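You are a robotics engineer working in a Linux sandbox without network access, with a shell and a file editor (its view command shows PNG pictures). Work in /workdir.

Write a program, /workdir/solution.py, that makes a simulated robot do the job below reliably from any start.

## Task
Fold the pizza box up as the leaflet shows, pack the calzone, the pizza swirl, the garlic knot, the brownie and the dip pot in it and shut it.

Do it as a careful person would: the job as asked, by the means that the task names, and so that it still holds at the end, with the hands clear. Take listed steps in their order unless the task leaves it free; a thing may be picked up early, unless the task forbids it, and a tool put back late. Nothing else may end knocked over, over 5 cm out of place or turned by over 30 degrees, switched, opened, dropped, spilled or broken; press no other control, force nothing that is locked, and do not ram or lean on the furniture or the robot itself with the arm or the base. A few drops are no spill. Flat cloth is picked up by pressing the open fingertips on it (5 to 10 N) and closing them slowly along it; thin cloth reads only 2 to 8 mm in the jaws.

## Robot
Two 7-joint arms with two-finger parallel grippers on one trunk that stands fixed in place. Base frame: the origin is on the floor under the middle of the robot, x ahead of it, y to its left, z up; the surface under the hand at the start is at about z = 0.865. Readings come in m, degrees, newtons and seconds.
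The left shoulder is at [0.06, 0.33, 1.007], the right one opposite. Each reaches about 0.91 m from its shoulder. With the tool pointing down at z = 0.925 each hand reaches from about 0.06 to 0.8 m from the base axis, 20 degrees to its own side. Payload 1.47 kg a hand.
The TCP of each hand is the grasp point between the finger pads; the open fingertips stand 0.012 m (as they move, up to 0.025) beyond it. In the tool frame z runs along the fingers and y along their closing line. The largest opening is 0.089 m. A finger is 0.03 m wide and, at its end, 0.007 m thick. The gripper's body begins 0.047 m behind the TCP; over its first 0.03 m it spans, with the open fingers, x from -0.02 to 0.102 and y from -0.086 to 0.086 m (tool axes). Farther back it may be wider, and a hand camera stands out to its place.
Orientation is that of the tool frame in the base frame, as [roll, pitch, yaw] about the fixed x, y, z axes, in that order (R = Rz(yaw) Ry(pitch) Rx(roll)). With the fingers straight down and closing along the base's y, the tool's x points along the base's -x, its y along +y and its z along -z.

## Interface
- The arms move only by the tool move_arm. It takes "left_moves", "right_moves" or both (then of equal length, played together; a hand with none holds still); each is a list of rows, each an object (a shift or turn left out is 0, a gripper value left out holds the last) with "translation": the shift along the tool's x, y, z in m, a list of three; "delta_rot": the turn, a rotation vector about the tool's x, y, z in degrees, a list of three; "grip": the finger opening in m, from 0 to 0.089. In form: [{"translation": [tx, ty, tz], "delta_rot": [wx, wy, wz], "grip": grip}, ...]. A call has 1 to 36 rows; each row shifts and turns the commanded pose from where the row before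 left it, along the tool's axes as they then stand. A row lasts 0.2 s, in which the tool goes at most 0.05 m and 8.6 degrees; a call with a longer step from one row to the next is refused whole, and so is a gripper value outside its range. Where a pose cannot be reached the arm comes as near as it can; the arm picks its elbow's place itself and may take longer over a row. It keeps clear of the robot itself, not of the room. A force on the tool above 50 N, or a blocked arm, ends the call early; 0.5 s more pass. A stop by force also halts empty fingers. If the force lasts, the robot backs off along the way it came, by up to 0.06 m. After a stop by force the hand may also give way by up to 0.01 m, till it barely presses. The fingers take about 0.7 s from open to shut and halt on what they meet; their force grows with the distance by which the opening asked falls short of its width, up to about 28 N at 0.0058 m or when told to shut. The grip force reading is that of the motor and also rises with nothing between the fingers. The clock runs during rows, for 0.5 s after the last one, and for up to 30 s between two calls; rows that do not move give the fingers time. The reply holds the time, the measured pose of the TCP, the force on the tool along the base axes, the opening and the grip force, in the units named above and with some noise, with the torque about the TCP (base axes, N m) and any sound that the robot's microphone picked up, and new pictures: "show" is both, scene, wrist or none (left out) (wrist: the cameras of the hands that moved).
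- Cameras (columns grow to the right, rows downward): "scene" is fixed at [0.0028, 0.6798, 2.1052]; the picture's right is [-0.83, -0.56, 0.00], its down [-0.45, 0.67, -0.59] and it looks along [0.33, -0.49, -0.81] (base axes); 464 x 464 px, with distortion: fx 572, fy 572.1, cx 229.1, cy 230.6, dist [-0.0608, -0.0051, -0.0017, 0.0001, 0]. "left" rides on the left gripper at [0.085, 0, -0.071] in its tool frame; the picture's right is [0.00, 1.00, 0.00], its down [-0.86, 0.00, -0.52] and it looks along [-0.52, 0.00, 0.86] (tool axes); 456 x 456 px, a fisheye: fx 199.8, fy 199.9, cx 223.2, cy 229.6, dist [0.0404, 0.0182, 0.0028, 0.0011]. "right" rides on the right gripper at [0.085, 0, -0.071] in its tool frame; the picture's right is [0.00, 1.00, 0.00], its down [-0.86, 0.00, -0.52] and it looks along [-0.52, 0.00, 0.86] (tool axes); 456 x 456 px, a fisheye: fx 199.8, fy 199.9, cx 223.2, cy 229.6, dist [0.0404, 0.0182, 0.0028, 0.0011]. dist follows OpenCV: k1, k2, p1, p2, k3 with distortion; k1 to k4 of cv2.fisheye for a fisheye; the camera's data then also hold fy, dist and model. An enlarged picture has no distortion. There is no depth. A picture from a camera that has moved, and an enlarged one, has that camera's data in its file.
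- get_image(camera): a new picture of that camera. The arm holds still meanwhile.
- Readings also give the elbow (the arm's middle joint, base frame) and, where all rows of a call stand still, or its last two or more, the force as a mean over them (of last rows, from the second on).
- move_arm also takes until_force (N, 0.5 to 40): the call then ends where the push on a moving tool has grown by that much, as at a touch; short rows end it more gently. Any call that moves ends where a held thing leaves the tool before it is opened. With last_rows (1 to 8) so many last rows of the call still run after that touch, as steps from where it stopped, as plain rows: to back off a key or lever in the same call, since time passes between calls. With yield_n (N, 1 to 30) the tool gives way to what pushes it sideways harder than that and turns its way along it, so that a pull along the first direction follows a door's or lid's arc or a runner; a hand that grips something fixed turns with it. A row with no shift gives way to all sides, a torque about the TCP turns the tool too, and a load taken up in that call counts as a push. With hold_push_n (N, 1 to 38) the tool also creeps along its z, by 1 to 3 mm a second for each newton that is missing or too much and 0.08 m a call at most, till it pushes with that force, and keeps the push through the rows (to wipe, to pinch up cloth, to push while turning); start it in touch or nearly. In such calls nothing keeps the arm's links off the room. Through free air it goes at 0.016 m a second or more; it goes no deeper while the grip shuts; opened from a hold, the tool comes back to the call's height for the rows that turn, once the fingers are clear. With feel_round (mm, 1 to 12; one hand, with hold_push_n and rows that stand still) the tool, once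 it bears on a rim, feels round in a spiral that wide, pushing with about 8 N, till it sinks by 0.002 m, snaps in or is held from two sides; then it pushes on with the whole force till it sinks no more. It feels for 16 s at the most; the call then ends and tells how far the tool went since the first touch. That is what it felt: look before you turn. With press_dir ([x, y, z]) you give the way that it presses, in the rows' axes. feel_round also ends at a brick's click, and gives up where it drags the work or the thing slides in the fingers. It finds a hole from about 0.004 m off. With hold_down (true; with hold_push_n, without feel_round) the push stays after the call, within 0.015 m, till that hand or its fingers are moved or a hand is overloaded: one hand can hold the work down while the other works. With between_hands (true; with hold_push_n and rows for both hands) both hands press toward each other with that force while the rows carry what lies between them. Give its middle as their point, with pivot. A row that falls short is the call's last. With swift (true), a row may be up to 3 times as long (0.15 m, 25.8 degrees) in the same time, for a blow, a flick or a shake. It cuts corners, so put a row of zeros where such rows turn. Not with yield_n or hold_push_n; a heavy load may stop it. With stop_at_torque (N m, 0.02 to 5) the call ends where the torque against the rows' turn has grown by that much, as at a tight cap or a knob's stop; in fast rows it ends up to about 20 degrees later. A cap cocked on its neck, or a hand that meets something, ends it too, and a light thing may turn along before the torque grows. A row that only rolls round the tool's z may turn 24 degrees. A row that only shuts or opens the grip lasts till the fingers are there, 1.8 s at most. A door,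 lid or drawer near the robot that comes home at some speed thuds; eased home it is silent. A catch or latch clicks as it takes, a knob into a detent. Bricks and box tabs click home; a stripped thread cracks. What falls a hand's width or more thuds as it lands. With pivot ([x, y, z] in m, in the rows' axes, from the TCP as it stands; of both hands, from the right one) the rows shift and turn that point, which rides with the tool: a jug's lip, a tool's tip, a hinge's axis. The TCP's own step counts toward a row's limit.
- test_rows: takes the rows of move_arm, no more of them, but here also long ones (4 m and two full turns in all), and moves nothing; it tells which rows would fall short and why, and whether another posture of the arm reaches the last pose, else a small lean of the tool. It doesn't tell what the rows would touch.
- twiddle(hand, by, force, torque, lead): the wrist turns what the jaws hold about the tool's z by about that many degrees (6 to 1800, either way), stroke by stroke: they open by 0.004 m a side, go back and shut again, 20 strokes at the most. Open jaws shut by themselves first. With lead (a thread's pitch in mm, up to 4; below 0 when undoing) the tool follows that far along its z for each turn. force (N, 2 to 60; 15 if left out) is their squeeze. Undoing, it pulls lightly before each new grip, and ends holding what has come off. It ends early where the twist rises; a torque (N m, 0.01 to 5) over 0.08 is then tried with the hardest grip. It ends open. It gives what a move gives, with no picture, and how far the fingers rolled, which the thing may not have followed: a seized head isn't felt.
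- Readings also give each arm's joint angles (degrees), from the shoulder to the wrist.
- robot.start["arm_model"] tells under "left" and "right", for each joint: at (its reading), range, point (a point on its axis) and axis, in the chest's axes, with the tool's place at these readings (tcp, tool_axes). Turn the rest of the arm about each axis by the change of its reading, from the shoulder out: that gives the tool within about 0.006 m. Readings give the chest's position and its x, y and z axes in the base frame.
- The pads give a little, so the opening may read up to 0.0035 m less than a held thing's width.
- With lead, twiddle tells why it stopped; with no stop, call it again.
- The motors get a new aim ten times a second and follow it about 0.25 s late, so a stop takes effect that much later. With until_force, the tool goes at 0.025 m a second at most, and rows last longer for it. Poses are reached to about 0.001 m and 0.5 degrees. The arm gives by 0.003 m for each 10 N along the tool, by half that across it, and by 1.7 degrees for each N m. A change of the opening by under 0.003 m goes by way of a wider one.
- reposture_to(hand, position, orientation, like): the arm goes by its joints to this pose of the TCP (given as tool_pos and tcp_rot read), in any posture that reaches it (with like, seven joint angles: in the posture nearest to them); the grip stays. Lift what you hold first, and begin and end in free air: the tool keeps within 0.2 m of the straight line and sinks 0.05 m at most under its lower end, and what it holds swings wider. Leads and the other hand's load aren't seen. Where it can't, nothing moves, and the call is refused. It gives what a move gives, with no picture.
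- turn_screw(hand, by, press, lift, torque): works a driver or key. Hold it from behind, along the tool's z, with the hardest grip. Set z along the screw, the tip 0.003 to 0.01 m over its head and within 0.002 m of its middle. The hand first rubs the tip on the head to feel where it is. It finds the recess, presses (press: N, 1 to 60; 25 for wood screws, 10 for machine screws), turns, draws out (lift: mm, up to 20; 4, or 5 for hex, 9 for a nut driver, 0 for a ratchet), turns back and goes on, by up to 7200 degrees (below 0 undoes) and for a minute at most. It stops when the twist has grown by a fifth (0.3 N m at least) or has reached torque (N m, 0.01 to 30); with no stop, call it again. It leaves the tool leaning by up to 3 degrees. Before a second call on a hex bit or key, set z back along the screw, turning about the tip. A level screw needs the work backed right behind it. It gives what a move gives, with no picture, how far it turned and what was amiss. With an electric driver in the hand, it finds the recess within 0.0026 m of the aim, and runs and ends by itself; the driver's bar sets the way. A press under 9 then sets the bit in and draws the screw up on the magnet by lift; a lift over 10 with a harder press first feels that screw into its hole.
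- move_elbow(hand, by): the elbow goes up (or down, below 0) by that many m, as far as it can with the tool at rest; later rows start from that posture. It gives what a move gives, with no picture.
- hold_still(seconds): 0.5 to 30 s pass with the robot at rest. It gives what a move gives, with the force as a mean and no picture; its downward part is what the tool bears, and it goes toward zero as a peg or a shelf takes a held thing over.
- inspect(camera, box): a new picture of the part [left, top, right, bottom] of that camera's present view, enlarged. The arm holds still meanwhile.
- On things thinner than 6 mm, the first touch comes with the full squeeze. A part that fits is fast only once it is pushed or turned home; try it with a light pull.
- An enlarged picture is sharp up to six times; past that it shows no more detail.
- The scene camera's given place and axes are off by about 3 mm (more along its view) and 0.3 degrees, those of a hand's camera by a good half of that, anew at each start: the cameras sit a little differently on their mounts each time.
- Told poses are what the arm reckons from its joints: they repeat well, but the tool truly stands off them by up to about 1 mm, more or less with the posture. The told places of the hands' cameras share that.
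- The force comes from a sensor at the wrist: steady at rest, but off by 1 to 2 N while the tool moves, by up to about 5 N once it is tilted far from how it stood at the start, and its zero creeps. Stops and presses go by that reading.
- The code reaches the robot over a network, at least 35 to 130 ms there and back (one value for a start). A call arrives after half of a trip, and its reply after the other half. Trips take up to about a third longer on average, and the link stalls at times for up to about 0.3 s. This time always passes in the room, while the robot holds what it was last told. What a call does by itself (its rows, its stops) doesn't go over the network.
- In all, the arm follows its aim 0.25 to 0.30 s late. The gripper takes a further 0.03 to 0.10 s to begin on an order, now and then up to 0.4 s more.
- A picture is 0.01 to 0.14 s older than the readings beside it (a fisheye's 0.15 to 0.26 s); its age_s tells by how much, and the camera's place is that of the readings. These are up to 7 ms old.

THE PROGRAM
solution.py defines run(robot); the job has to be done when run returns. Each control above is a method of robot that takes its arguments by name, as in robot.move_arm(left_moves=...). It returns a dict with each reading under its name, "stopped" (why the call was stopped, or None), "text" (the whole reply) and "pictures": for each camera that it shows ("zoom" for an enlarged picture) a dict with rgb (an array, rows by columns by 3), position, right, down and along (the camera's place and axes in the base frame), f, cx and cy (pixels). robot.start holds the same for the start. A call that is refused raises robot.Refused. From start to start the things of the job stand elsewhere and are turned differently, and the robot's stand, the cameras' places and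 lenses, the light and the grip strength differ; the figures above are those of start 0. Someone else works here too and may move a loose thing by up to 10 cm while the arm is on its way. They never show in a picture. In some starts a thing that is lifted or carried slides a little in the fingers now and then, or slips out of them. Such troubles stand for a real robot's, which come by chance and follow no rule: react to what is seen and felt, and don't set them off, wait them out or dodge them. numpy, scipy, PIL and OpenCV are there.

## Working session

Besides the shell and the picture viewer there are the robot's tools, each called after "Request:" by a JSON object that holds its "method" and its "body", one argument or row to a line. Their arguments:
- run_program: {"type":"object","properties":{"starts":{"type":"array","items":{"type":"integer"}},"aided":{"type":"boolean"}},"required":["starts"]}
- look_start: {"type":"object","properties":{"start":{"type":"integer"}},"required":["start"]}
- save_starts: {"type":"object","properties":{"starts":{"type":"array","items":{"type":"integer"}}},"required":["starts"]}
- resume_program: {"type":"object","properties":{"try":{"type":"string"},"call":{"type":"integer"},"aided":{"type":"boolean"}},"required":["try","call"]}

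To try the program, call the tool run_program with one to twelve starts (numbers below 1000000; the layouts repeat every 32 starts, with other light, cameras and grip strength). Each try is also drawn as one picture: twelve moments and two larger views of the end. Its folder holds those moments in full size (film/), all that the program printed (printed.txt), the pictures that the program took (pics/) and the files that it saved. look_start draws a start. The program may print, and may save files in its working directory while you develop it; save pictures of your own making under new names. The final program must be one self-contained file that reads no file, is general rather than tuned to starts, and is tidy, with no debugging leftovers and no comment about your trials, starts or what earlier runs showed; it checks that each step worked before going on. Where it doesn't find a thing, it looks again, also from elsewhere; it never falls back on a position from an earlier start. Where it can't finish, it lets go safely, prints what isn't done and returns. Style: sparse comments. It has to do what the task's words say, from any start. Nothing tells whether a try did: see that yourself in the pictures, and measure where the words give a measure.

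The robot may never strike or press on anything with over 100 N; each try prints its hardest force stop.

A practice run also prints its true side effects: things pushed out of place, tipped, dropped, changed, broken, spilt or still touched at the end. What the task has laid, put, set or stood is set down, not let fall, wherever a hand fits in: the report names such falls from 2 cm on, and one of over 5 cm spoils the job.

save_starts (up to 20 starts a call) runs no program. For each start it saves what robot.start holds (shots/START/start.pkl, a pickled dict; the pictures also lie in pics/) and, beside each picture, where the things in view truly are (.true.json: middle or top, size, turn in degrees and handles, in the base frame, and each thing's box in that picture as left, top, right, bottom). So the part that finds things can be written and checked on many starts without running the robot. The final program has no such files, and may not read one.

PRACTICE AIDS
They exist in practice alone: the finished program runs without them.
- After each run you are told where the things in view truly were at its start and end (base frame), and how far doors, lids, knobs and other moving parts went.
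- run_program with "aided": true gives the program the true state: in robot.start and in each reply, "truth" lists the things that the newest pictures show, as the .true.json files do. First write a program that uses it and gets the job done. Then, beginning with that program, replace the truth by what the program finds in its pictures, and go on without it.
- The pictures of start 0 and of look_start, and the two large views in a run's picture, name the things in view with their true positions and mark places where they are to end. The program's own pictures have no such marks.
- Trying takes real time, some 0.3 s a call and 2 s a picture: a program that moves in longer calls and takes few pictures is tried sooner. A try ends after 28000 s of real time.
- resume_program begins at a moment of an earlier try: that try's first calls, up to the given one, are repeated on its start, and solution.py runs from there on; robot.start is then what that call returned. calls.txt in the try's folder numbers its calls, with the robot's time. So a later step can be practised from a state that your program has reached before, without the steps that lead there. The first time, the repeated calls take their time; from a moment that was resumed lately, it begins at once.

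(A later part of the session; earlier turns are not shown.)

```bash
cd /workdir && cat src/a_base.py src/b_model.py src/d_arms.py
```

```text
"""Fold a flat pizza box, pack it and shut it.

Lengths are in mm and angles in degrees. The box frame has its origin on the table under the
middle of the box's floor, X toward the lid, Y to the left and Z up.
"""
import re
from collections import namedtuple
from contextlib import suppress

import cv2
import numpy as np
from scipy.optimize import least_squares
from scipy.spatial.transform import Rotation

LEFT, RIGHT = 1, -1
ARM = {LEFT: 'left', RIGHT: 'right'}
TABLE = 865.0
X, Y, Z = np.eye(3)


class Failed(Exception):
    pass


def vec(*v):
    return np.array(v, float)


def unit(v):
    return np.asarray(v, float) / (np.linalg.norm(v, axis=-1, keepdims=True) + 1e-12)


def sin(a):
    return np.sin(np.radians(a))


def cos(a):
    return np.cos(np.radians(a))


def rot(axis, angle):
    return Rotation.from_rotvec(unit(axis) * np.radians(angle)).as_matrix()


def to_world(pose, points):
    """Points of a frame that lies on the table at pose (x, y, yaw), in the base frame."""
    return np.asarray(points, float) @ rot(Z, pose[2]).T + vec(pose[0], pose[1], TABLE)


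def to_local(pose, points):
    return (np.asarray(points, float) - vec(pose[0], pose[1], TABLE)) @ rot(Z, pose[2])


# ---------------------------------------------------------------- the box's shape

def blank():
    """name: (parent, a point of the hinge, direction away from it, outline that begins and ends at the hinge)."""
    def across(x0, x1, y0, y1):
        return [(x0, y0), (x1, y1), (x1, -y1), (x0, -y0)]

    panels = {
        'floor': (None, (0, 0), (1, 0), across(-91.6, 91.6, 86.5, 86.5)),
        'front': ('floor', (-91.6, 0), (-1, 0), across(-91.6, -139.6, 87.5, 87.5)),
        'rim': ('front', (-139.6, 0), (-1, 0), across(-139.6, -146.5, 83, 83)),
        'inner': ('rim', (-146.5, 0), (-1, 0), across(-146.5, -192, 83, 81)),
        'back': ('floor', (91.6, 0), (1, 0), across(91.6, 140.3, 86.5, 86.5)),
        'lid': ('back', (140.3, 0), (1, 0), across(140.3, 312, 82.2, 82.2)),
        'flap': ('lid', (312, 0), (1, 0), across(312, 352, 77, 65.5)),
    }
    for s, side in ARM.items():
        def mirrored(*points):
            return [(x, s * y) for x, y in points]

        panels[f'{side} side'] = ('floor', (0, s * 86.5), (0, s), mirrored(
            (-88.2, 86.5), (-88.2, 134.5), (88.2, 134.5), (88.2, 86.5)))
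        panels[f'{side} front ear'] = (f'{side} side', (-88.2, 0), (-1, 0), mirrored(
            (-88.2, 88.5), (-147.5, 88.5), (-147.5, 122), (-128, 132.5), (-88.2, 132.5)))
        panels[f'{side} back ear'] = (f'{side} side', (88.2, 0), (1, 0), mirrored(
            (88.2, 88.5), (143.5, 88.5), (143.5, 122), (125, 132.5), (88.2, 132.5)))
        panels[f'{side} wing'] = ('lid', (0, s * 82.2), (0, s), mirrored(
            (147, 82.2), (155, 99), (170, 113), (192, 122), (290, 122), (306, 82.2)))
    return panels


PANELS = blank()
HINGED_SIDES = {'front': (1,), 'rim': (1,), 'back': (1,), 'lid': (0, 1, 2),
                'left side': (0, 2), 'right side': (0, 2)}
CARRIES = {'front': ('rim', 'inner'), 'back': ('lid', 'left wing', 'right wing', 'flap'),
           'lid': ('left wing', 'right wing', 'flap')}


def fold(angles):
    """Each panel's rotation and shift from the flat blank into the box frame."""
    placed = {}
    for name, (parent, hinge, away, _) in PANELS.items():
        R0, t0 = placed.get(parent, (np.eye(3), np.zeros(3)))
        R, p = rot(np.cross(vec(*away, 0), Z), angles.get(name, 0)), vec(*hinge, 1.5)
        placed[name] = R0 @ R, R0 @ (p - R @ p) + t0
    return placed


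def flat_pieces(name, length=26):
    """A panel's edges as short pieces: five points, the outward normal, and the face (0: the hinge's outside)."""
    outline = np.array(PANELS[name][3], float)
    pieces = []
    for i, (a, b) in enumerate(zip(outline, np.roll(outline, -1, 0))):
        if i in HINGED_SIDES.get(name, ()) or np.linalg.norm(b - a) < 10:
            continue
        out = unit([(b - a)[1], -(b - a)[0]])
        out *= np.sign(out @ (a - outline.mean(0)))
        n = int(np.ceil(np.linalg.norm(b - a) / length))
        for k in range(n):
            line = a + (b - a) * ((k + np.linspace(.1, .9, 5)) / n)[:, None]
            if i == len(outline) - 1:
                pieces.append((np.c_[line + out, [0] * 5], vec(*out, 0), 0))
            else:
                pieces += [(np.c_[line, [1.5 + 1.5 * face] * 5], vec(*out, 0), face) for face in (1, -1)]
    return [np.array(column) for column in zip(*pieces)]


PIECES = {name: flat_pieces(name) for name in PANELS if name != 'floor'}


def covered(placed, eye, points, own=None):
    """Which points a panel hides from the eye."""
    hidden = np.zeros(len(points), bool)
    for name, (R, t) in placed.items():
        if name == own:
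            continue
        a, b = (eye - t) @ R - vec(0, 0, 1.5), (points - t) @ R - vec(0, 0, 1.5)
        share = a[2] / (a[2] - b[:, 2] + 1e-9)
        hit = a[:2] + share[:, None] * (b[:, :2] - a[:2])
        corners = np.array(PANELS[name][3], float)
        along, rel = np.roll(corners, -1, 0) - corners, hit[:, None] - corners
        turn = along[:, 0] * rel[..., 1] - along[:, 1] * rel[..., 0]
        hidden |= (share > 0) & (share < 1) & ((turn > 0).all(1) | (turn < 0).all(1))
    return hidden


def visible_edges(angles, eye, names=None):
    """The edge pieces that an eye in the box frame sees, and their outward normals."""
    placed, points, normals = fold(angles), [], []
    for name, (line, out, face) in PIECES.items():
        if names and name not in names:
            continue
        R, t = placed[name]
        line, out = line @ R.T + t, out @ R.T
        sight = unit(eye - line[:, 2])
        facing = sight @ R[:, 2]
        seen = np.where(face == 0, (facing < 0) & (angles.get(name, 0) > 45),
                        (face * facing > 0) | ((sight * out).sum(1) > .1))
        seen &= ~covered(placed, eye, line[:, 2], name)
        points.append(line[seen])
        normals.append(out[seen])
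    return np.concatenate(points), np.concatenate(normals)


# ---------------------------------------------------------------- the arms

NARROW_SIDE = (-15.2, 0, 0)
REACH = 628


def attitude(yaw, lean_x, lean_y):
    """The fingers down and turned by yaw, with the hand's body then leaning toward x and y."""
    return Rotation.from_rotvec(np.radians([-lean_y, lean_x, 0])).as_matrix() @ rot(Z, yaw) @ np.diag([-1., 1, -1])


def attitude_of(R, hand):
    up = -R[:, 2]
    lean = unit(up[:2]) * np.degrees(np.arccos(np.clip(up[2], -1, 1)))
    level = R @ np.diag([-1., 1, -1])
    level = (attitude(0, *lean) @ np.diag([-1., 1, -1])).T @ level
    yaw, lowest = np.degrees(np.arctan2(level[1, 0], level[0, 0])), -35 if hand == LEFT else -335
    return vec((yaw - lowest) % 360 + lowest, *lean)


def shoulder(hand):
    return vec(60, 330 * hand, 1007)


def stretch(hand, tcp, R):
    """The way from the shoulder to the wrist."""
    back = tcp - 247 * R[:, 2] - shoulder(hand)
    return back - 76 * unit(back - (back @ R[:, 2]) * R[:, 2])


def elbow_rise(way):
    """How steeply the upper arm stands while the elbow is straight above that way."""
    length = np.linalg.norm(way)
    return np.degrees(np.arccos(np.clip((length ** 2 - 34700) / (595 * length), -1, 1)) + np.arcsin(way[2] / length))


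def elbow_side(way):
    """How far to the right of its shoulder the elbow's housing reaches."""
    return unit(way[:2]) @ (71, -298 * cos(elbow_rise(way))) + 40


Aim = namedtuple('Aim', 'tcp att gap rows')


def eased(hand, point, att, spot, elbow_room):
    """The attitude with as much more lean as the arm's reach and the room for its elbow call for."""
    att, home = vec(*att), vec(0, *unit((shoulder(hand) - point)[:2]))
    for _ in range(36):
        R = attitude(*att)
        way = stretch(hand, point - R @ spot, R)
        if np.linalg.norm(way) > REACH:
            att += home
        elif hand == RIGHT and elbow_side(way) > elbow_room and way[1] > 0 and att[1] < 24:
            att[1] += 1
        else:
            break
    return att


class At:
    """A waypoint in the box frame for a spot of the fingertips (off, in tool axes from their middle).

    The fingertips' lowest corner stays at or above floor. A rigid waypoint keeps its attitude
    however awkward that is for the arm.
    """

    def __init__(self, point, att, gap=0, off=(0, 0, 0), rows=1, floor=-np.inf, rigid=False):
        self.point, self.att, self.gap, self.off = vec(*point), vec(*att), gap, vec(*off)
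        self.rows, self.floor, self.rigid = rows, floor, rigid

    def resolve(self, hand, frame, elbow_room=np.inf):
        point, spot = to_world(frame, self.point), fingertip(self.gap) * Z + self.off
        att = vec(self.att[0] + frame[2], *(rot(Z, frame[2]) @ vec(*self.att[1:], 0))[:2])
        if not self.rigid:
            att = eased(hand, point, att, spot, elbow_room)
        R = attitude(*att)
        lowest = (point - R @ self.off)[2] - 15.2 * abs(R[2, 0]) - (self.gap / 2 + 6.5) * abs(R[2, 1])
        return Aim(point - R @ spot + Z * max(0, TABLE + self.floor - lowest), att, self.gap, self.rows)


class Arms:
    def __init__(self, robot):
        self.robot, self.now = robot, robot.start
        self.frame, self.elbow_room = vec(0, 0, 0), 115
        self.aims, self.passed, self.pressing, self.clicks = {}, {}, set(), 0
        for hand in ARM:
            self.settle(hand)

    def read(self, hand, what):
        return np.array(self.now[f'{ARM[hand]}_{what}'], float)

    def tool(self, hand):
        R = Rotation.from_euler('xyz', self.read(hand, 'tcp_rot'), degrees=True).as_matrix()
        return self.read(hand, 'tool_pos') * 1000, R

    def gap(self, hand):
        return float(self.read(hand, 'finger_gap')) * 1000

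    def tip(self, hand, off=(0, 0, 0)):
        tcp, R = self.tool(hand)
        return to_local(self.frame, tcp + R @ (vec(0, 0, fingertip(self.gap(hand))) + off))

    def settle(self, hand):
        """Go on from where the hand really is."""
        tcp, R = self.tool(hand)
        self.aims[hand] = Aim(tcp, attitude_of(R, hand), None, 1)

    def rows(self, hand, way, step):
        last, rows = self.aims[hand], []
        tcp, R = last.tcp, attitude(*last.att)
        for index, aim in enumerate(way):
            aim = aim.resolve(hand, self.frame, self.elbow_room) if isinstance(aim, At) else aim
            shift, turn = aim.tcp - last.tcp, aim.att - last.att
            n = max(aim.rows, int(np.ceil(max(np.linalg.norm(shift) / step, np.linalg.norm(turn) / 7.5) - 1e-6)))
            for share in np.arange(1, n + 1) / n:
                here = Aim(last.tcp + shift * share, last.att + turn * share, aim.gap, 1)
                R1 = attitude(*here.att)
                row = {'translation': (R.T @ (here.tcp - tcp) / 1000).tolist(),
                       'delta_rot': np.degrees(Rotation.from_matrix(R.T @ R1).as_rotvec()).tolist()}
                if aim.gap is not None:
                    row['grip'] = min(aim.gap / 1000, .089)
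                rows.append((row, here, index))
                tcp, R = here.tcp, R1
            last = aim
        return rows

    def move(self, ways, step=45, **options):
        """Play waypoints for one hand or both. Returns why the robot stopped early, if it did."""
        for hand in ways:
            if hand in self.pressing:
                self.pressing.discard(hand)
                self.settle(hand)
                self.move({hand: [self.aims[hand]._replace(tcp=self.aims[hand].tcp + 25 * Z, rows=2)]})
                self.settle(hand)
            free = np.linalg.norm(self.read(hand, 'force')) < 1.5
            if free and np.linalg.norm(self.tool(hand)[0] - self.aims[hand].tcp) > 2:
                self.settle(hand)
        plans = {hand: self.rows(hand, way, step) for hand, way in ways.items()}
        count = max(map(len, plans.values()))
        for plan in plans.values():
            plan += [({}, *plan[-1][1:])] * (count - len(plan))
        for i in range(0, count, 36):
            moves = {f'{ARM[hand]}_moves': [row for row, _, _ in plan[i:i + 36]] for hand, plan in plans.items()}
            self.now = self.robot.move_arm(**moves, **options)
            for hand, plan in plans.items():
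                self.aims[hand] = plan[i:i + 36][-1][1]
            self.clicks += self.now['text'].count('click')
            stopped = self.now['stopped']
            astray = 'out of reach' in self.now['text'] and any(
                np.linalg.norm(self.tool(hand)[0] - self.aims[hand].tcp) > 12 for hand in plans)
            if stopped or astray:
                row = re.search(r'in row (\d+)', stopped or '')
                for hand, plan in plans.items():
                    self.settle(hand)
                    self.passed[hand] = plan[min(i + int(row[1]) - 1, count - 1) if row else i][2]
                if stopped and ('left the tool' in stopped or 'until_force' in options):
                    return stopped
                raise Failed(stopped or 'a pose was out of reach')
        return None

    def go(self, hand, *way, **options):
        return self.move({hand: way}, **options)

    def insist(self, hand, way):
        """Go through the waypoints even where the robot stops because something slips in the fingers."""
        way = list(way)
        for _ in range(len(way) + 3):
            if not self.go(hand, *way):
                return
            del way[:self.passed[hand]]

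    def rise(self, hand, height):
        """The aim straight above the hand at which its fingertips are at least that high."""
        aim, spot = self.aims[hand], fingertip(self.gap(hand)) * Z
        tip = aim.tcp + attitude(*aim.att) @ spot
        tip[2] = max(tip[2] + 25 * (hand in self.pressing), TABLE + height)
        att = eased(hand, tip, aim.att, spot, self.elbow_room)
        return Aim(tip - attitude(*att) @ spot, att, None, 1)

    def over(self, hand, point, height):
        """Up to height, across, and down to the waypoint."""
        above = At((*point.point[:2], max(point.point[2], height)), point.att, point.gap, point.off)
        return [self.rise(hand, height), above, point]

    def unwind(self, hand):
        """Put the elbow back on top; left alone, the shoulder's joints wind up against each other."""
        joints, way = self.read(hand, 'joint angles'), stretch(hand, *self.tool(hand))
        if abs(joints[2]) > 14:
            joints[:5] = -hand * np.degrees(np.arctan2(way[1], way[0])), 80 - elbow_rise(way), 0, joints[3], 0
            with suppress(self.robot.Refused):
                self.now = self.robot.reposture_to(hand=ARM[hand], position=self.read(hand, 'tool_pos').tolist(),
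                                                   orientation=self.read(hand, 'tcp_rot').tolist(), like=joints.tolist())
            self.settle(hand)

    def press(self, hand, force, bias=(0, 0)):
        """Bear down and keep the push; the slant toward the shoulder cancels the arm's sideways give."""
        tcp, R = self.tool(hand)
        way = .4 * vec(*unit((shoulder(hand) - tcp)[:2]), 0) - Z + rot(Z, self.frame[2]) @ vec(*bias, 0)
        self.now = self.robot.move_arm(**{f'{ARM[hand]}_moves': [{}] * 4}, hold_push_n=force, hold_down=True,
                                       press_dir=(R.T @ unit(way)).tolist())
        self.settle(hand)
        self.pressing.add(hand)

    def wait(self, seconds):
        self.now = self.robot.hold_still(seconds=seconds)
```

```bash
cd /workdir && cat src/e_job.py
```

```text
# ---------------------------------------------------------------- the job

BOARD = 12
SLOTS = {'calzone': (4, 0), 'pizza swirl': (55, -36), 'garlic knot': (-45, -36), 'brownie': (-45, 36), 'dip pot': (55, 36)}


def sided(hand, lean_x=0, lean_out=0):
    """Jaws closing along X, the camera on the hand's own side."""
    return 270 * hand, lean_x, lean_out * hand


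def lid_point(angle, along, above, y):
    """A point of the lid while it stands in line with the back wall."""
    return 91.6 + along * cos(angle) - above * sin(angle), y, 1.5 + along * sin(angle) + above * cos(angle)


class Job:
    def __init__(self, robot):
        self.robot, self.arms = robot, Arms(robot)
        self.angles, self.views, self.food = {}, [], {}
        self.white, self.mounts = {}, {hand: np.zeros(6) for hand in ARM}

    # Looking

    def view(self, hand, picture=None):
        arms = self.arms
        picture = picture or self.robot.get_image(camera=ARM[hand])['pictures'][ARM[hand]]
        view = View(picture, [(*arms.tool(h), arms.gap(h)) for h in ARM], self.white.get(hand))
        view.mount(self.mounts[hand], arms.tool(hand)[1])
        self.white[hand] = view.white
        return view

    def stand_back(self, x=20, height=165):
        arms = self.arms
        arms.move({hand: arms.over(hand, At((x, 115 * hand, height), sided(hand, 0, 4)), height) for hand in ARM})
        for hand in ARM:
            arms.unwind(hand)

    def look(self, *hinges, x=20, height=165):
        """Find the box anew with both hand cameras, and the angles of the hinges (name, least, most)."""
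        arms = self.arms
        for more, span in ((0, 14), (0, 130), (60, 200)):
            if span != 130:
                self.stand_back(x, height + more)
                self.views = [self.view(hand) for hand in ARM]
            pose, match = fit_pose(self.views, self.angles, arms.frame, span, span / 4)
            for name, low, high in hinges:
                self.angles[name] = fit_hinge(self.views, self.angles, pose, name, low, high)
            pose, match = fit_pose(self.views, self.angles, pose, 3, 1)
            if match > .42:
                arms.frame = pose
                return match
        raise Failed('the box is not to be seen')

    def likeliest(self, *options):
        """The set of hinge angles that fits the last pictures best."""
        return max(options, key=lambda angles: fit_pose(self.views, {**self.angles, **angles}, self.arms.frame, 2, .5)[1])

    def survey(self):
        arms = self.arms
        self.views = [self.view(hand, self.robot.start['pictures'][ARM[hand]]) for hand in ARM]
        arms.frame = fit_pose(self.views[1:], {}, vec(480, -180, 0), 200, 45)[0]
        shots = []
        for _ in range(4):
            earlier = [(hand, view, arms.tool(hand)[1], fit_pose([view], {}, arms.frame)[0])
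                       for hand, view in zip(ARM, self.views)]
            before = arms.frame
            self.look()
            shots = earlier + [(hand, view, arms.tool(hand)[1], fit_pose([view], {}, arms.frame)[0])
                               for hand, view in zip(ARM, self.views)]
            if np.abs(arms.frame - before).max() < 9:
                break
            arms.move({hand: [At((0, 125 * hand, 180), (180 * hand, 0, 4 * hand))] for hand in ARM})
            self.views = [self.view(hand) for hand in ARM]
        arms.frame, self.mounts = calibrate(shots)
        lane = find_lane([view for _, view, _, _ in shots], arms.frame)
        if lane is None:
            raise Failed("the table's edge is not to be seen")
        self.front_edge, self.right_edge, self.things = lane
        arms.elbow_room = max(115, -185 - self.right_edge)

    # Folding

    def hold_and_reach(self, worker, start, hold_x, force, bias=0):
        """The other hand pins the card down at hold_x while the worker goes to its start."""
        arms, holder = self.arms, -worker
        pin = [At((hold_x, 36 * holder, z), sided(holder, 0, 22), floor=6, rows=rows) for z, rows in ((24, 1), (0, 3))]
        arms.move({holder: arms.over(holder, pin[0], 100) + pin[1:], worker: arms.over(worker, start, 100)})
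        arms.press(holder, force, (0, bias * worker))

    def crease(self, hand, x, hinge, width, push, top, dip, hold_x):
        """Catch a flat panel by its edge, turn it over past upright, and let it spring back."""
        arms = self.arms
        far = np.linalg.norm((to_world(arms.frame, (x, hand * (hinge + width), 0)) - shoulder(hand))[:2])

        def at(out, z, rows=1):
            return At((x, hand * (hinge + out), z), sided(hand, np.interp(far, (690, 780), (-6, -28))), 0, NARROW_SIDE, rows)

        def face(angle):
            r = width - 7
            return r * cos(angle) + 1.5 * sin(angle), 1.5 + r * sin(angle) - 1.5 * cos(angle)

        self.hold_and_reach(hand, at(width + 7, 20), hold_x, 28, .15)
        for push in push + np.array([0, 3, 5]):
            arms.go(hand, at(width + 7, 6, 3))
            idle = arms.read(hand, 'force')
            for _ in range(3):
                arms.go(hand, at(width + 7, -4), until_force=3, step=2)
                z = arms.tip(hand, NARROW_SIDE)[2]
                if z < 3:
                    break
            else:
                raise Failed('something lies under the finger')
            r = width - push
            arms.go(hand, at(r, z, 8), *[at(r * cos(a), z + r * sin(a), 2) for a in range(6, 61, 6)])
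            if np.linalg.norm(arms.read(hand, 'force') - idle) > 5:
                break
            arms.go(hand, at(width + 7, 50, 2))
        else:
            return
        z = arms.tip(hand, NARROW_SIDE)[2] - 2.5
        out, down = face(top)
        arms.go(hand, at(15, z, 3), at(6, z + 1, 2), *[at(*face(a), 2) for a in [*range(100, top, 10), top]],
                at(out + .2 * dip, down - dip, 4))
        arms.wait(8)
        arms.go(hand, *[at(*face(a), 2) for a in range(top, 60, -10)], at(24, 70))

    def raise_side(self, hand):
        name, ears = f'{ARM[hand]} side', [f'{ARM[hand]} {end} ear' for end in ('front', 'back')]
        self.crease(hand, -10, 86.5, 48, 10, 150, 17, -10)
        self.angles.update({name: 92, **{ear: -37 for ear in ears}})
        self.look((name, 0, 120), *[(ear, -60, 20) for ear in ears])
        return self.angles[name] > 80

    def slide(self, target):
        """Carry the box over the table by its right side wall."""
        arms, start = self.arms, self.arms.frame.copy()
        if (np.abs(target - start) < (14, 14, 5)).all():
            return True
        lean = np.interp(max(start[0], target[0]), (440, 560), (8, -8))

        def at(z, gap, rows=3):
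            return At((0, -86.5, z), (-180, lean, 0), gap, rows=rows, rigid=True)

        arms.move({RIGHT: arms.over(RIGHT, at(70, 36), 120), LEFT: [At((-30, 230, 200), sided(LEFT, 0, 10))]})
        arms.go(RIGHT, at(26, 36), at(26, 0, 4))
        if arms.gap(RIGHT) > 1.2:
            way = []
            for share in np.linspace(0, 1, 13):
                arms.frame = start + (target - start) * (share ** 1.5, share ** .7, share ** .7)
                way.append(at(27, 0, 2).resolve(RIGHT, arms.frame))
            arms.go(RIGHT, *way, at(26, 0, 2))
        arms.go(RIGHT, at(26, 36, 4), at(80, 36))
        self.look()
        return (np.abs(target - arms.frame) < (14, 14, 5)).all()

    def fold_ear(self, hand, end, hold):
        arms, name = self.arms, f"{ARM[hand]} {'back' if end > 0 else 'front'} ear"

        def at(out, inward, lean=20, z=15, rows=2):
            return At((end * (88.2 + out), hand * (86.5 - inward), z), sided(hand, -6 * end, lean), rows=rows, floor=6)

        if hold:
            self.hold_and_reach(hand, at(48, -64), 0, 15)
        else:
            arms.go(hand, *arms.over(hand, at(48, -64), 70))
        arms.go(hand, at(48, -40), at(51, -20), at(51, 0), at(45, 16), at(34, 27), at(18, 35), at(0, 42, 5),
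                at(-18, 44, 5, 11), at(-27, 31, 5, 11, 3))
        arms.wait(4 if end > 0 else 1.5)
        arms.go(hand, at(-20, 45, 5), at(25, 45, 5, rows=3), at(25, 45, 5, 70))
        self.angles[name] = 88
        return name

    def fold_ears(self, hand):
        ears = [self.fold_ear(hand, 1, True), self.fold_ear(hand, -1, False)]
        self.look((f'{ARM[hand]} side', 70, 110), *[(ear, -50, 130) for ear in ears])
        return all(self.angles[ear] > 70 for ear in ears)

    def square_sides(self):
        arms = self.arms

        def at(hand, y, z, rows=1):
            return At((-40, hand * y, z), sided(hand, -6), 0, NARROW_SIDE, rows)

        arms.move({hand: arms.over(hand, at(hand, 108, 36), 80) for hand in ARM})
        arms.move({hand: [at(hand, 86.5, 36, 8), at(hand, 86.5, 36), at(hand, 104, 36, 6), at(hand, 104, 80)] for hand in ARM})
        sides = [f'{side} side' for side in ARM.values()]
        self.look(*[(side, 70, 110) for side in sides], *[(f'{side} front ear', 60, 120) for side in ARM.values()])
        return all(self.angles[side] > 86 for side in sides)

    def roll_front(self):
        arms, hand, y, clicks = self.arms, LEFT, 18, self.arms.clicks

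        def back(x, z, rows):
            return At((x, y, z), sided(hand, -10, 16), 0, (0, 13.3 * hand, -20), rows)

        def tip(x, z, rows=2):
            return At((x, y, z), sided(hand, 0, 12), 0, (0, 6.5 * hand, 0), rows)

        def jaw(x, z, gap, lean=0):
            return At((x, y, z), sided(hand, lean, 10), gap, (0, hand * gap / 2, 0), 3)

        def over_wall(x, z, gap=0, rows=3):
            return At((x, y, z), sided(hand, 0, 8), gap, rows=rows)

        if self.angles.get('front', 0) < 25:
            self.hold_and_reach(hand, back(-208, 30, 1), 60, 22)
            arms.go(hand, back(-202, 1.5, 3), back(-187, 1.5, 6),
                    *[back(-91.6 - 95.5 * cos(a), 1.5 + 95.5 * sin(a), 2) for a in (4, 8, 12, 16, 22, 28, 34, 40, 46, 54, 62, 70)])
            arms.go(hand, tip(-110, 80), tip(-94, 84, 3),
                    *[tip(-88 + 37 * sin(a) - 3 * cos(a), 51 + 36 * cos(a)) for a in range(15, 91, 15)])
            arms.insist(hand, [jaw(-52, 51, gap, 8) for gap in (0, 25, 52)])
        else:
            self.hold_and_reach(hand, jaw(-85, 110, 85, -36), 60, 22)
            arms.insist(hand, [jaw(x, z, 85, -36) for x, z in ((-85, 72), (-55, 74), (-30, 76))] + [jaw(-48, 60, 60, -30)])
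        arms.insist(hand, [jaw(*pose) for pose in (
            (-52, 50, 52, -22), (-52, 42, 50, -22), (-53, 32, 48, -22), (-57, 23, 42, -16), (-63, 16, 33, -7), (-66, 12, 29),
            (-70, 12, 24), (-74, 13, 20), (-79, 14, 15), (-84, 15, 10), (-88, 15, 0))])
        arms.insist(hand, [over_wall(-88, 15, 30, 6), over_wall(-88, 70, 30), over_wall(-86, 70, 0, 4), over_wall(-86, 60)])
        arms.go(hand, over_wall(-86, 40, rows=1), until_force=15)
        arms.go(hand, over_wall(-86, 70))
        self.angles.update(front=89, rim=84, inner=95)
        self.look()
        self.angles.update(self.likeliest(dict(front=89), *[dict(front=a, rim=a, inner=a) for a in range(0, 51, 10)]))
        return self.angles['front'] == 89 and arms.clicks > clicks

    def fold_wing(self, hand):
        name = f'{ARM[hand]} wing'
        self.crease(hand, 202, 82.2, 40, 13, 166, 0, 195)
        self.angles[name] = 94
        self.look((name, 0, 120), x=110)
        return self.angles[name] > 87

    def raise_lid(self):
        """The right hand lifts the lid by its wing; the left one then turns the flap in."""
        arms = self.arms
        lean = np.interp(arms.frame[0], (435, 540), (14, -4))

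        def wing(angle, gap=0, above=22, rows=2):
            return At(lid_point(angle, 115, above, -82.2), (-180, lean - angle, 0), gap, rows=rows, rigid=True)

        def flap(angle, y=52, gap=0, rows=2):
            point = lid_point(88, 220.4, 0, y) + 30 * vec(cos(88 + angle), 0, sin(88 + angle))
            return At(point, (272 - angle, 0, 85), gap, rows=rows, rigid=True)

        self.hold_and_reach(RIGHT, wing(0, 30, 60), 10, 20)
        arms.go(RIGHT, wing(0, 30, rows=3), wing(0, rows=4))
        arms.go(RIGHT, *[wing(a) for a in (5, *range(10, 81, 10), 88)])
        arms.go(LEFT, *arms.over(LEFT, flap(0, 130, 50), 200))
        arms.go(LEFT, flap(0, 52, 50, 4), flap(0, rows=5))
        arms.go(LEFT, *[flap(a) for a in (*range(10, 71, 10), 76, 82, 88)])
        arms.wait(6)
        arms.go(LEFT, *[flap(a) for a in (80, 70, 60, 52)], flap(52, 52, 30, 3), flap(52, 130, 30, 3))
        arms.go(RIGHT, *[wing(a) for a in (80, 70, 60, 50, 42)], wing(42, 30, rows=4), wing(42, 30, 70, 3))
        self.angles.update(back=30, lid=0, flap=50)
        self.look(('back', 0, 70), ('lid', -20, 30), ('flap', 0, 100), height=200)
        return self.angles['flap'] > 35

    def place(self, x, inside, *needs):
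        """A pose square to the table near x, at least so far inside its front edge.

        For each need (from X, to X, Y) nothing else stands nearer than Y on the box's left.
        """
        x = np.clip(x, self.front_edge + inside, self.front_edge + 225)
        ahead, aside = (self.things - (x, 0)).T
        free = [aside[(ahead > first) & (ahead < last)].min(initial=np.inf) - room for first, last, room in needs]
        return vec(x, min(max(-175, self.right_edge + 200), *free), 0)

    # Packing

    def spy(self, hand, middle, support=BOARD, span=150):
        """Note the food that a hand's camera shows round a point of the base frame."""
        view = self.view(hand)
        window = (max(middle[0] - span, self.front_edge - 10), min(middle[0] + span, self.front_edge + 330),
                  middle[1] - span, middle[1] + span)
        found = find_food(view, window, support)
        self.food.update(found)
        return view, found

    def search(self, name):
        arms = self.arms
        self.park(RIGHT)
        lane_end = self.things[:, 1].min(initial=arms.frame[1] + 400)
        for y in (lane_end + 170, arms.frame[1] + 30, lane_end + 340, lane_end + 40):
            spot = vec(self.front_edge + 50, y, TABLE + 185)
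            arms.go(LEFT, arms.rise(LEFT, 150), At(to_local(arms.frame, spot), (180, 0, 0), 80))
            if name in self.spy(LEFT, spot + 100 * X, span=260)[1]:
                return
        raise Failed(f'the {name} is not to be seen')

    def park(self, hand, beyond=0):
        spot = (-10, -235, 200) if hand == RIGHT else (-60, max(beyond, 0) + 310, 220)
        if np.linalg.norm(self.arms.tip(hand) - spot) > 60:
            self.arms.go(hand, self.arms.rise(hand, 150), At(spot, (180 * hand, 0, 0), 60))

    def grasp_yaw(self, name):
        """The hand's yaw (box frame, near 180) at which its fingers have the most room beside a food."""
        frame, food = self.arms.frame, FOODS[name]
        middle = to_local(frame, self.food[name].point)
        others = [to_local(frame, seen.point) for other, seen in self.food.items() if other != name]
        period = 180 if food.length > food.width else 90 if food.shape > 2 else 15
        first = (self.food[name].yaw - frame[2]) % period if period > 15 else 0

        def merit(yaw):
            pads = [middle + rot(Z, yaw) @ vec(x, y * (food.width / 2 + 14), 0) for x in (-12, 12) for y in (-1, 1)]
            gaps = [np.linalg.norm((pad - other)[:2]) - 30 for pad in pads for other in others]
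            gaps += [abs(np.abs(pad[:2]).max() - 87) - 9 for pad in pads]
            return min(*gaps, 5) - abs(yaw - 180) / 30

        return max(90 + (np.arange(first, 180, period) - 90) % 180, key=merit)

    def aim_at(self, hand, name):
        """Look from straight above and from over the jaws. Gives the food's foot and the hand's attitude."""
        arms, food = self.arms, FOODS[name]
        for _ in range(4):
            att = (self.grasp_yaw(name) - 360 * (hand == RIGHT), 0, 0)
            rough = to_local(arms.frame, self.food[name].point)
            arms.go(hand, arms.rise(hand, 90), At((*rough[:2], 105), att, food.width + 30, (85, 0, 0)))
            above, first = self.spy(hand, self.food[name].point)
            if name not in first:
                break
            att = (self.grasp_yaw(name) - 360 * (hand == RIGHT), 0, 0)
            rough = to_local(arms.frame, first[name].point)
            arms.go(hand, At((*rough[:2], 72), att, food.width + 30))
            aslant, second = self.spy(hand, first[name].point, span=90)
            if name in second:
                point, miss = crossing(above.eye, first[name].point, aslant.eye, second[name].point)
                foot = to_local(arms.frame, point) - food.height * Z
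                turned = (first[name].yaw - second[name].yaw + 45) % 90 - 45 if food.shape > 2 else 0
                if miss < 5 and -8 < foot[2] < 28 and abs(turned) < 15:
                    return foot, att
        self.food.pop(name)
        return None

    def holds(self, hand):
        """Whether the fingers squeeze something; a weak reading is taken again."""
        forces = [self.arms.read(hand, 'finger_force')]
        while len(forces) < 3 and np.mean(forces) < 1.2:
            self.arms.wait(.5)
            forces.append(self.arms.read(hand, 'finger_force'))
        return np.mean(forces) > .5

    def pick(self, hand, name, foot, att):
        """Close on a food in small steps, no harder than it takes to lift it."""
        arms, food = self.arms, FOODS[name]
        low, wide = max(foot[2], 0) + 4, food.width + 13

        def at(z, gap, rows=2):
            return At((*foot[:2], z), att, gap, rows=rows)

        arms.go(hand, at(low + 28, wide))
        if arms.go(hand, at(low, wide), until_force=3, step=4):
            low = arms.tip(hand)[2] + 3
            if low > foot[2] + 14:
                arms.go(hand, at(75, wide))
                return None
        for gap in food.width - food.squeeze + 3.3 * np.arange(4, -2, -1):
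            arms.go(hand, at(low, gap))
            if gap < food.width - food.squeeze + 1 and self.holds(hand):
                return low - max(foot[2], 0), gap
        arms.go(hand, at(low, wide, 3), at(75, wide))
        return None

    def pack(self, name):
        arms, food = self.arms, FOODS[name]
        if name not in self.food:
            self.search(name)
        slot, start = vec(*SLOTS[name], 3), to_local(arms.frame, self.food[name].point)
        hand = min(ARM, key=lambda h: max(650, *[np.linalg.norm((to_world(arms.frame, p) - shoulder(h))[:2]) - 15 * h
                                                 for p in (start, slot)]) - h)
        self.park(-hand, start[1])
        arms.go(hand, arms.rise(hand, 125))
        arms.unwind(hand)
        aimed = self.aim_at(hand, name)
        held = aimed and self.pick(hand, name, *aimed)
        if not held:
            return False
        (foot, att), (grip_height, gap) = aimed, held
        turned = sided(hand) if food.length > food.width else (180 * hand, 0, 0)

        def at(point, z, att=turned, gap=gap, rows=1):
            return At((*point[:2], z + grip_height), att, gap, rows=rows)

        def carry(*way, **options):
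            arms.go(hand, *way, **options)
            return self.holds(hand)

        outside = np.abs(foot[:2]).max() > 100
        gate = slot + (foot - slot) * min(1, (135 - slot[1]) / max(foot[1] - slot[1], 1e-6))
        safe = carry(at(foot, max(foot[2], 0) + 10, att, rows=3)) and carry(at(foot, 41, att), at(gate, 41), step=28)
        if safe and outside:
            self.glance(hand)
            safe = carry(at(gate, 55, rows=2), at(slot, 55), step=25)
        safe = safe and carry(at(slot, 30, rows=2))
        if safe:
            arms.go(hand, at(slot, 2.5), until_force=3, step=4)
            z = arms.tip(hand)[2] - grip_height
            arms.insist(hand, [at(slot, z + 1, gap=food.width + 7, rows=4), at(slot, 70, gap=food.width + 7, rows=4)])
        else:
            arms.insist(hand, [arms.rise(hand, 90)])
        self.food.pop(name)
        return self.lies_in_box(hand, name) and safe

    def glance(self, hand):
        """Check with one camera, from where it is, that the box has not been moved."""
        views = [self.view(hand)]
        pose, match = fit_pose(views, self.angles, self.arms.frame, 6, 2)
        if match < .4:
            pose, match = fit_pose(views, self.angles, self.arms.frame, 130, 32)
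        if match >= .4 and np.abs(pose - self.arms.frame).max() > 7:
            self.arms.frame = pose

    def lies_in_box(self, hand, name):
        """Whether a food lies where neither the flap nor the wings will meet it."""
        arms, food = self.arms, FOODS[name]
        arms.go(hand, arms.rise(hand, 110), At((-70, 0, 125), (180 * hand, 0, 0), 80))
        self.glance(hand)
        seen = self.spy(hand, arms.frame, 3)[1].get(name)
        if seen is None:
            return False
        x, y, _ = to_local(arms.frame, seen.point)
        half = np.abs(rot(Z, seen.yaw - arms.frame[2])[:2, :2]) @ (food.length - food.width, 0) / 2 + food.width / 2
        return x - half[0] > -74 and x + half[0] < 88 and abs(y) + half[1] < 77

    # Shutting

    def shut(self):
        """The right hand draws the lid over; the left one holds the box and then tucks the flap in."""
        arms, y = self.arms, -30

        def wall(z, gap, rows=3):
            return At((-88.2, 25 + .47 * z, z), (90, 0, 25), gap, rows=rows, rigid=True)

        def hook(angle, out=0):
            point = vec(*lid_point(angle, 220.4, -1.5, y)) + out * X
            return At(point, (-180, -8 * (90 - angle) / 60, -10), 0, (-15.2, 0, -18), 2)

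        def top(angle, along, rows=2):
            point = 91.6 - along * cos(angle) + 1.5 * sin(angle), y, 50.2 + along * sin(angle) + 1.5 * cos(angle)
            return At(point, (-180, 0, -12), 0, NARROW_SIDE, rows)

        def stop(x, z):
            return At((x, 0, z), (0, -25, 0), 70, NARROW_SIDE, 3)

        def tuck(x, z):
            return At((x, 20, z), (0, -10, 20), 0, NARROW_SIDE, 3)

        rest = int(self.angles['back'])
        arms.move({LEFT: arms.over(LEFT, wall(80, 22), 130), RIGHT: [arms.rise(RIGHT, 200), hook(75, 60)]})
        arms.go(LEFT, wall(32, 22), wall(32, 0))
        arms.go(RIGHT, *arms.over(RIGHT, hook(rest, 25), 200), *[hook(a) for a in np.linspace(rest, 86, 8)], top(88, 140))
        arms.wait(3)
        arms.go(RIGHT, *[top(t, 140, 1) for t in (98, 108, 118)])
        arms.insist(LEFT, [wall(32, 22), wall(75, 22), At((-150, 40, 80), (0, -15, 15), 70), stop(-110, 35), stop(-93.5, 35)])
        arms.go(RIGHT, *[top(t, 140, 1) for t in (108, 98)], top(85, 110), top(70, 105), top(60, 100), top(50, 95),
                top(42, 90), top(36, 85), top(30, 80), top(25, 65, 3), top(20, 50, 3))
        arms.go(LEFT, stop(-122, 40), tuck(-125, 80), *[tuck(*p) for p in ((-108, 80), (-104, 78), (-97, 71), (-88, 63), (-76, 57))])
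        arms.go(RIGHT, top(24, 70, 3), *[top(t, 80, 3) for t in (18, 12, 6)], top(2, 80))
        arms.go(LEFT, tuck(-110, 62), tuck(-130, 120))
        arms.go(RIGHT, top(-1.5, 80, 3))
        arms.wait(6)
        arms.go(RIGHT, top(10, 80, 6), top(40, 95, 3))
        self.angles.update(back=88, lid=92, flap=86)
        self.look(height=200)
        ajar = [dict(back=back, lid=lid, flap=50) for back, lid in ((80, 86), (64, 83), (55, 50), (42, 20), (30, 0))]
        self.angles.update(self.likeliest(dict(back=88), *ajar))
        return self.angles['back'] == 88

    def let_go(self):
        """Open whatever is pinched, and take both hands straight up."""
        arms = self.arms
        for hand in ARM:
            arms.settle(hand)
            if arms.gap(hand) > 1.2 and self.holds(hand):
                arms.insist(hand, [arms.aims[hand]._replace(gap=arms.gap(hand) + 16, rows=4)])
            arms.insist(hand, [arms.rise(hand, 150)])

    def attempt(self, step, tries=3):
        for _ in range(tries):
            try:
                if step():
                    return True
            except (Failed, self.robot.Refused) as trouble:
                print(trouble)
                self.let_go()
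                self.look(height=200)
        return False

    def steps(self):
        return [
            ('raise the right side', lambda: self.raise_side(RIGHT)),
            ('make room on the left', lambda: self.slide(self.place(485, 40, (-170, 170, 180), (170, 360, 135)))),
            ('raise the left side', lambda: self.raise_side(LEFT)),
            ('turn the left ears in', lambda: self.fold_ears(LEFT)),
            ('turn the right ears in', lambda: self.fold_ears(RIGHT)),
            ("bring the front wall to the table's edge", lambda: self.slide(self.place(min(435, self.front_edge + 160), 40, (-200, 360, 120), (175, 225, 170)))),
            ('square the sides', self.square_sides),
            ('roll the front wall over', self.roll_front),
            ('crease the right wing', lambda: self.fold_wing(RIGHT)),
            ('crease the left wing', lambda: self.fold_wing(LEFT)),
            ('slide the box onto the table', lambda: self.slide(self.place(480 if self.arms.elbow_room < 140 else 435, 108, (-110, 360, 115)))),
            ('raise the lid and turn its flap in', self.raise_lid),
            *[(f'pack the {name}', lambda name=name: self.pack(name)) for name in FOODS],
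            ('shut the lid', self.shut),
        ]
```

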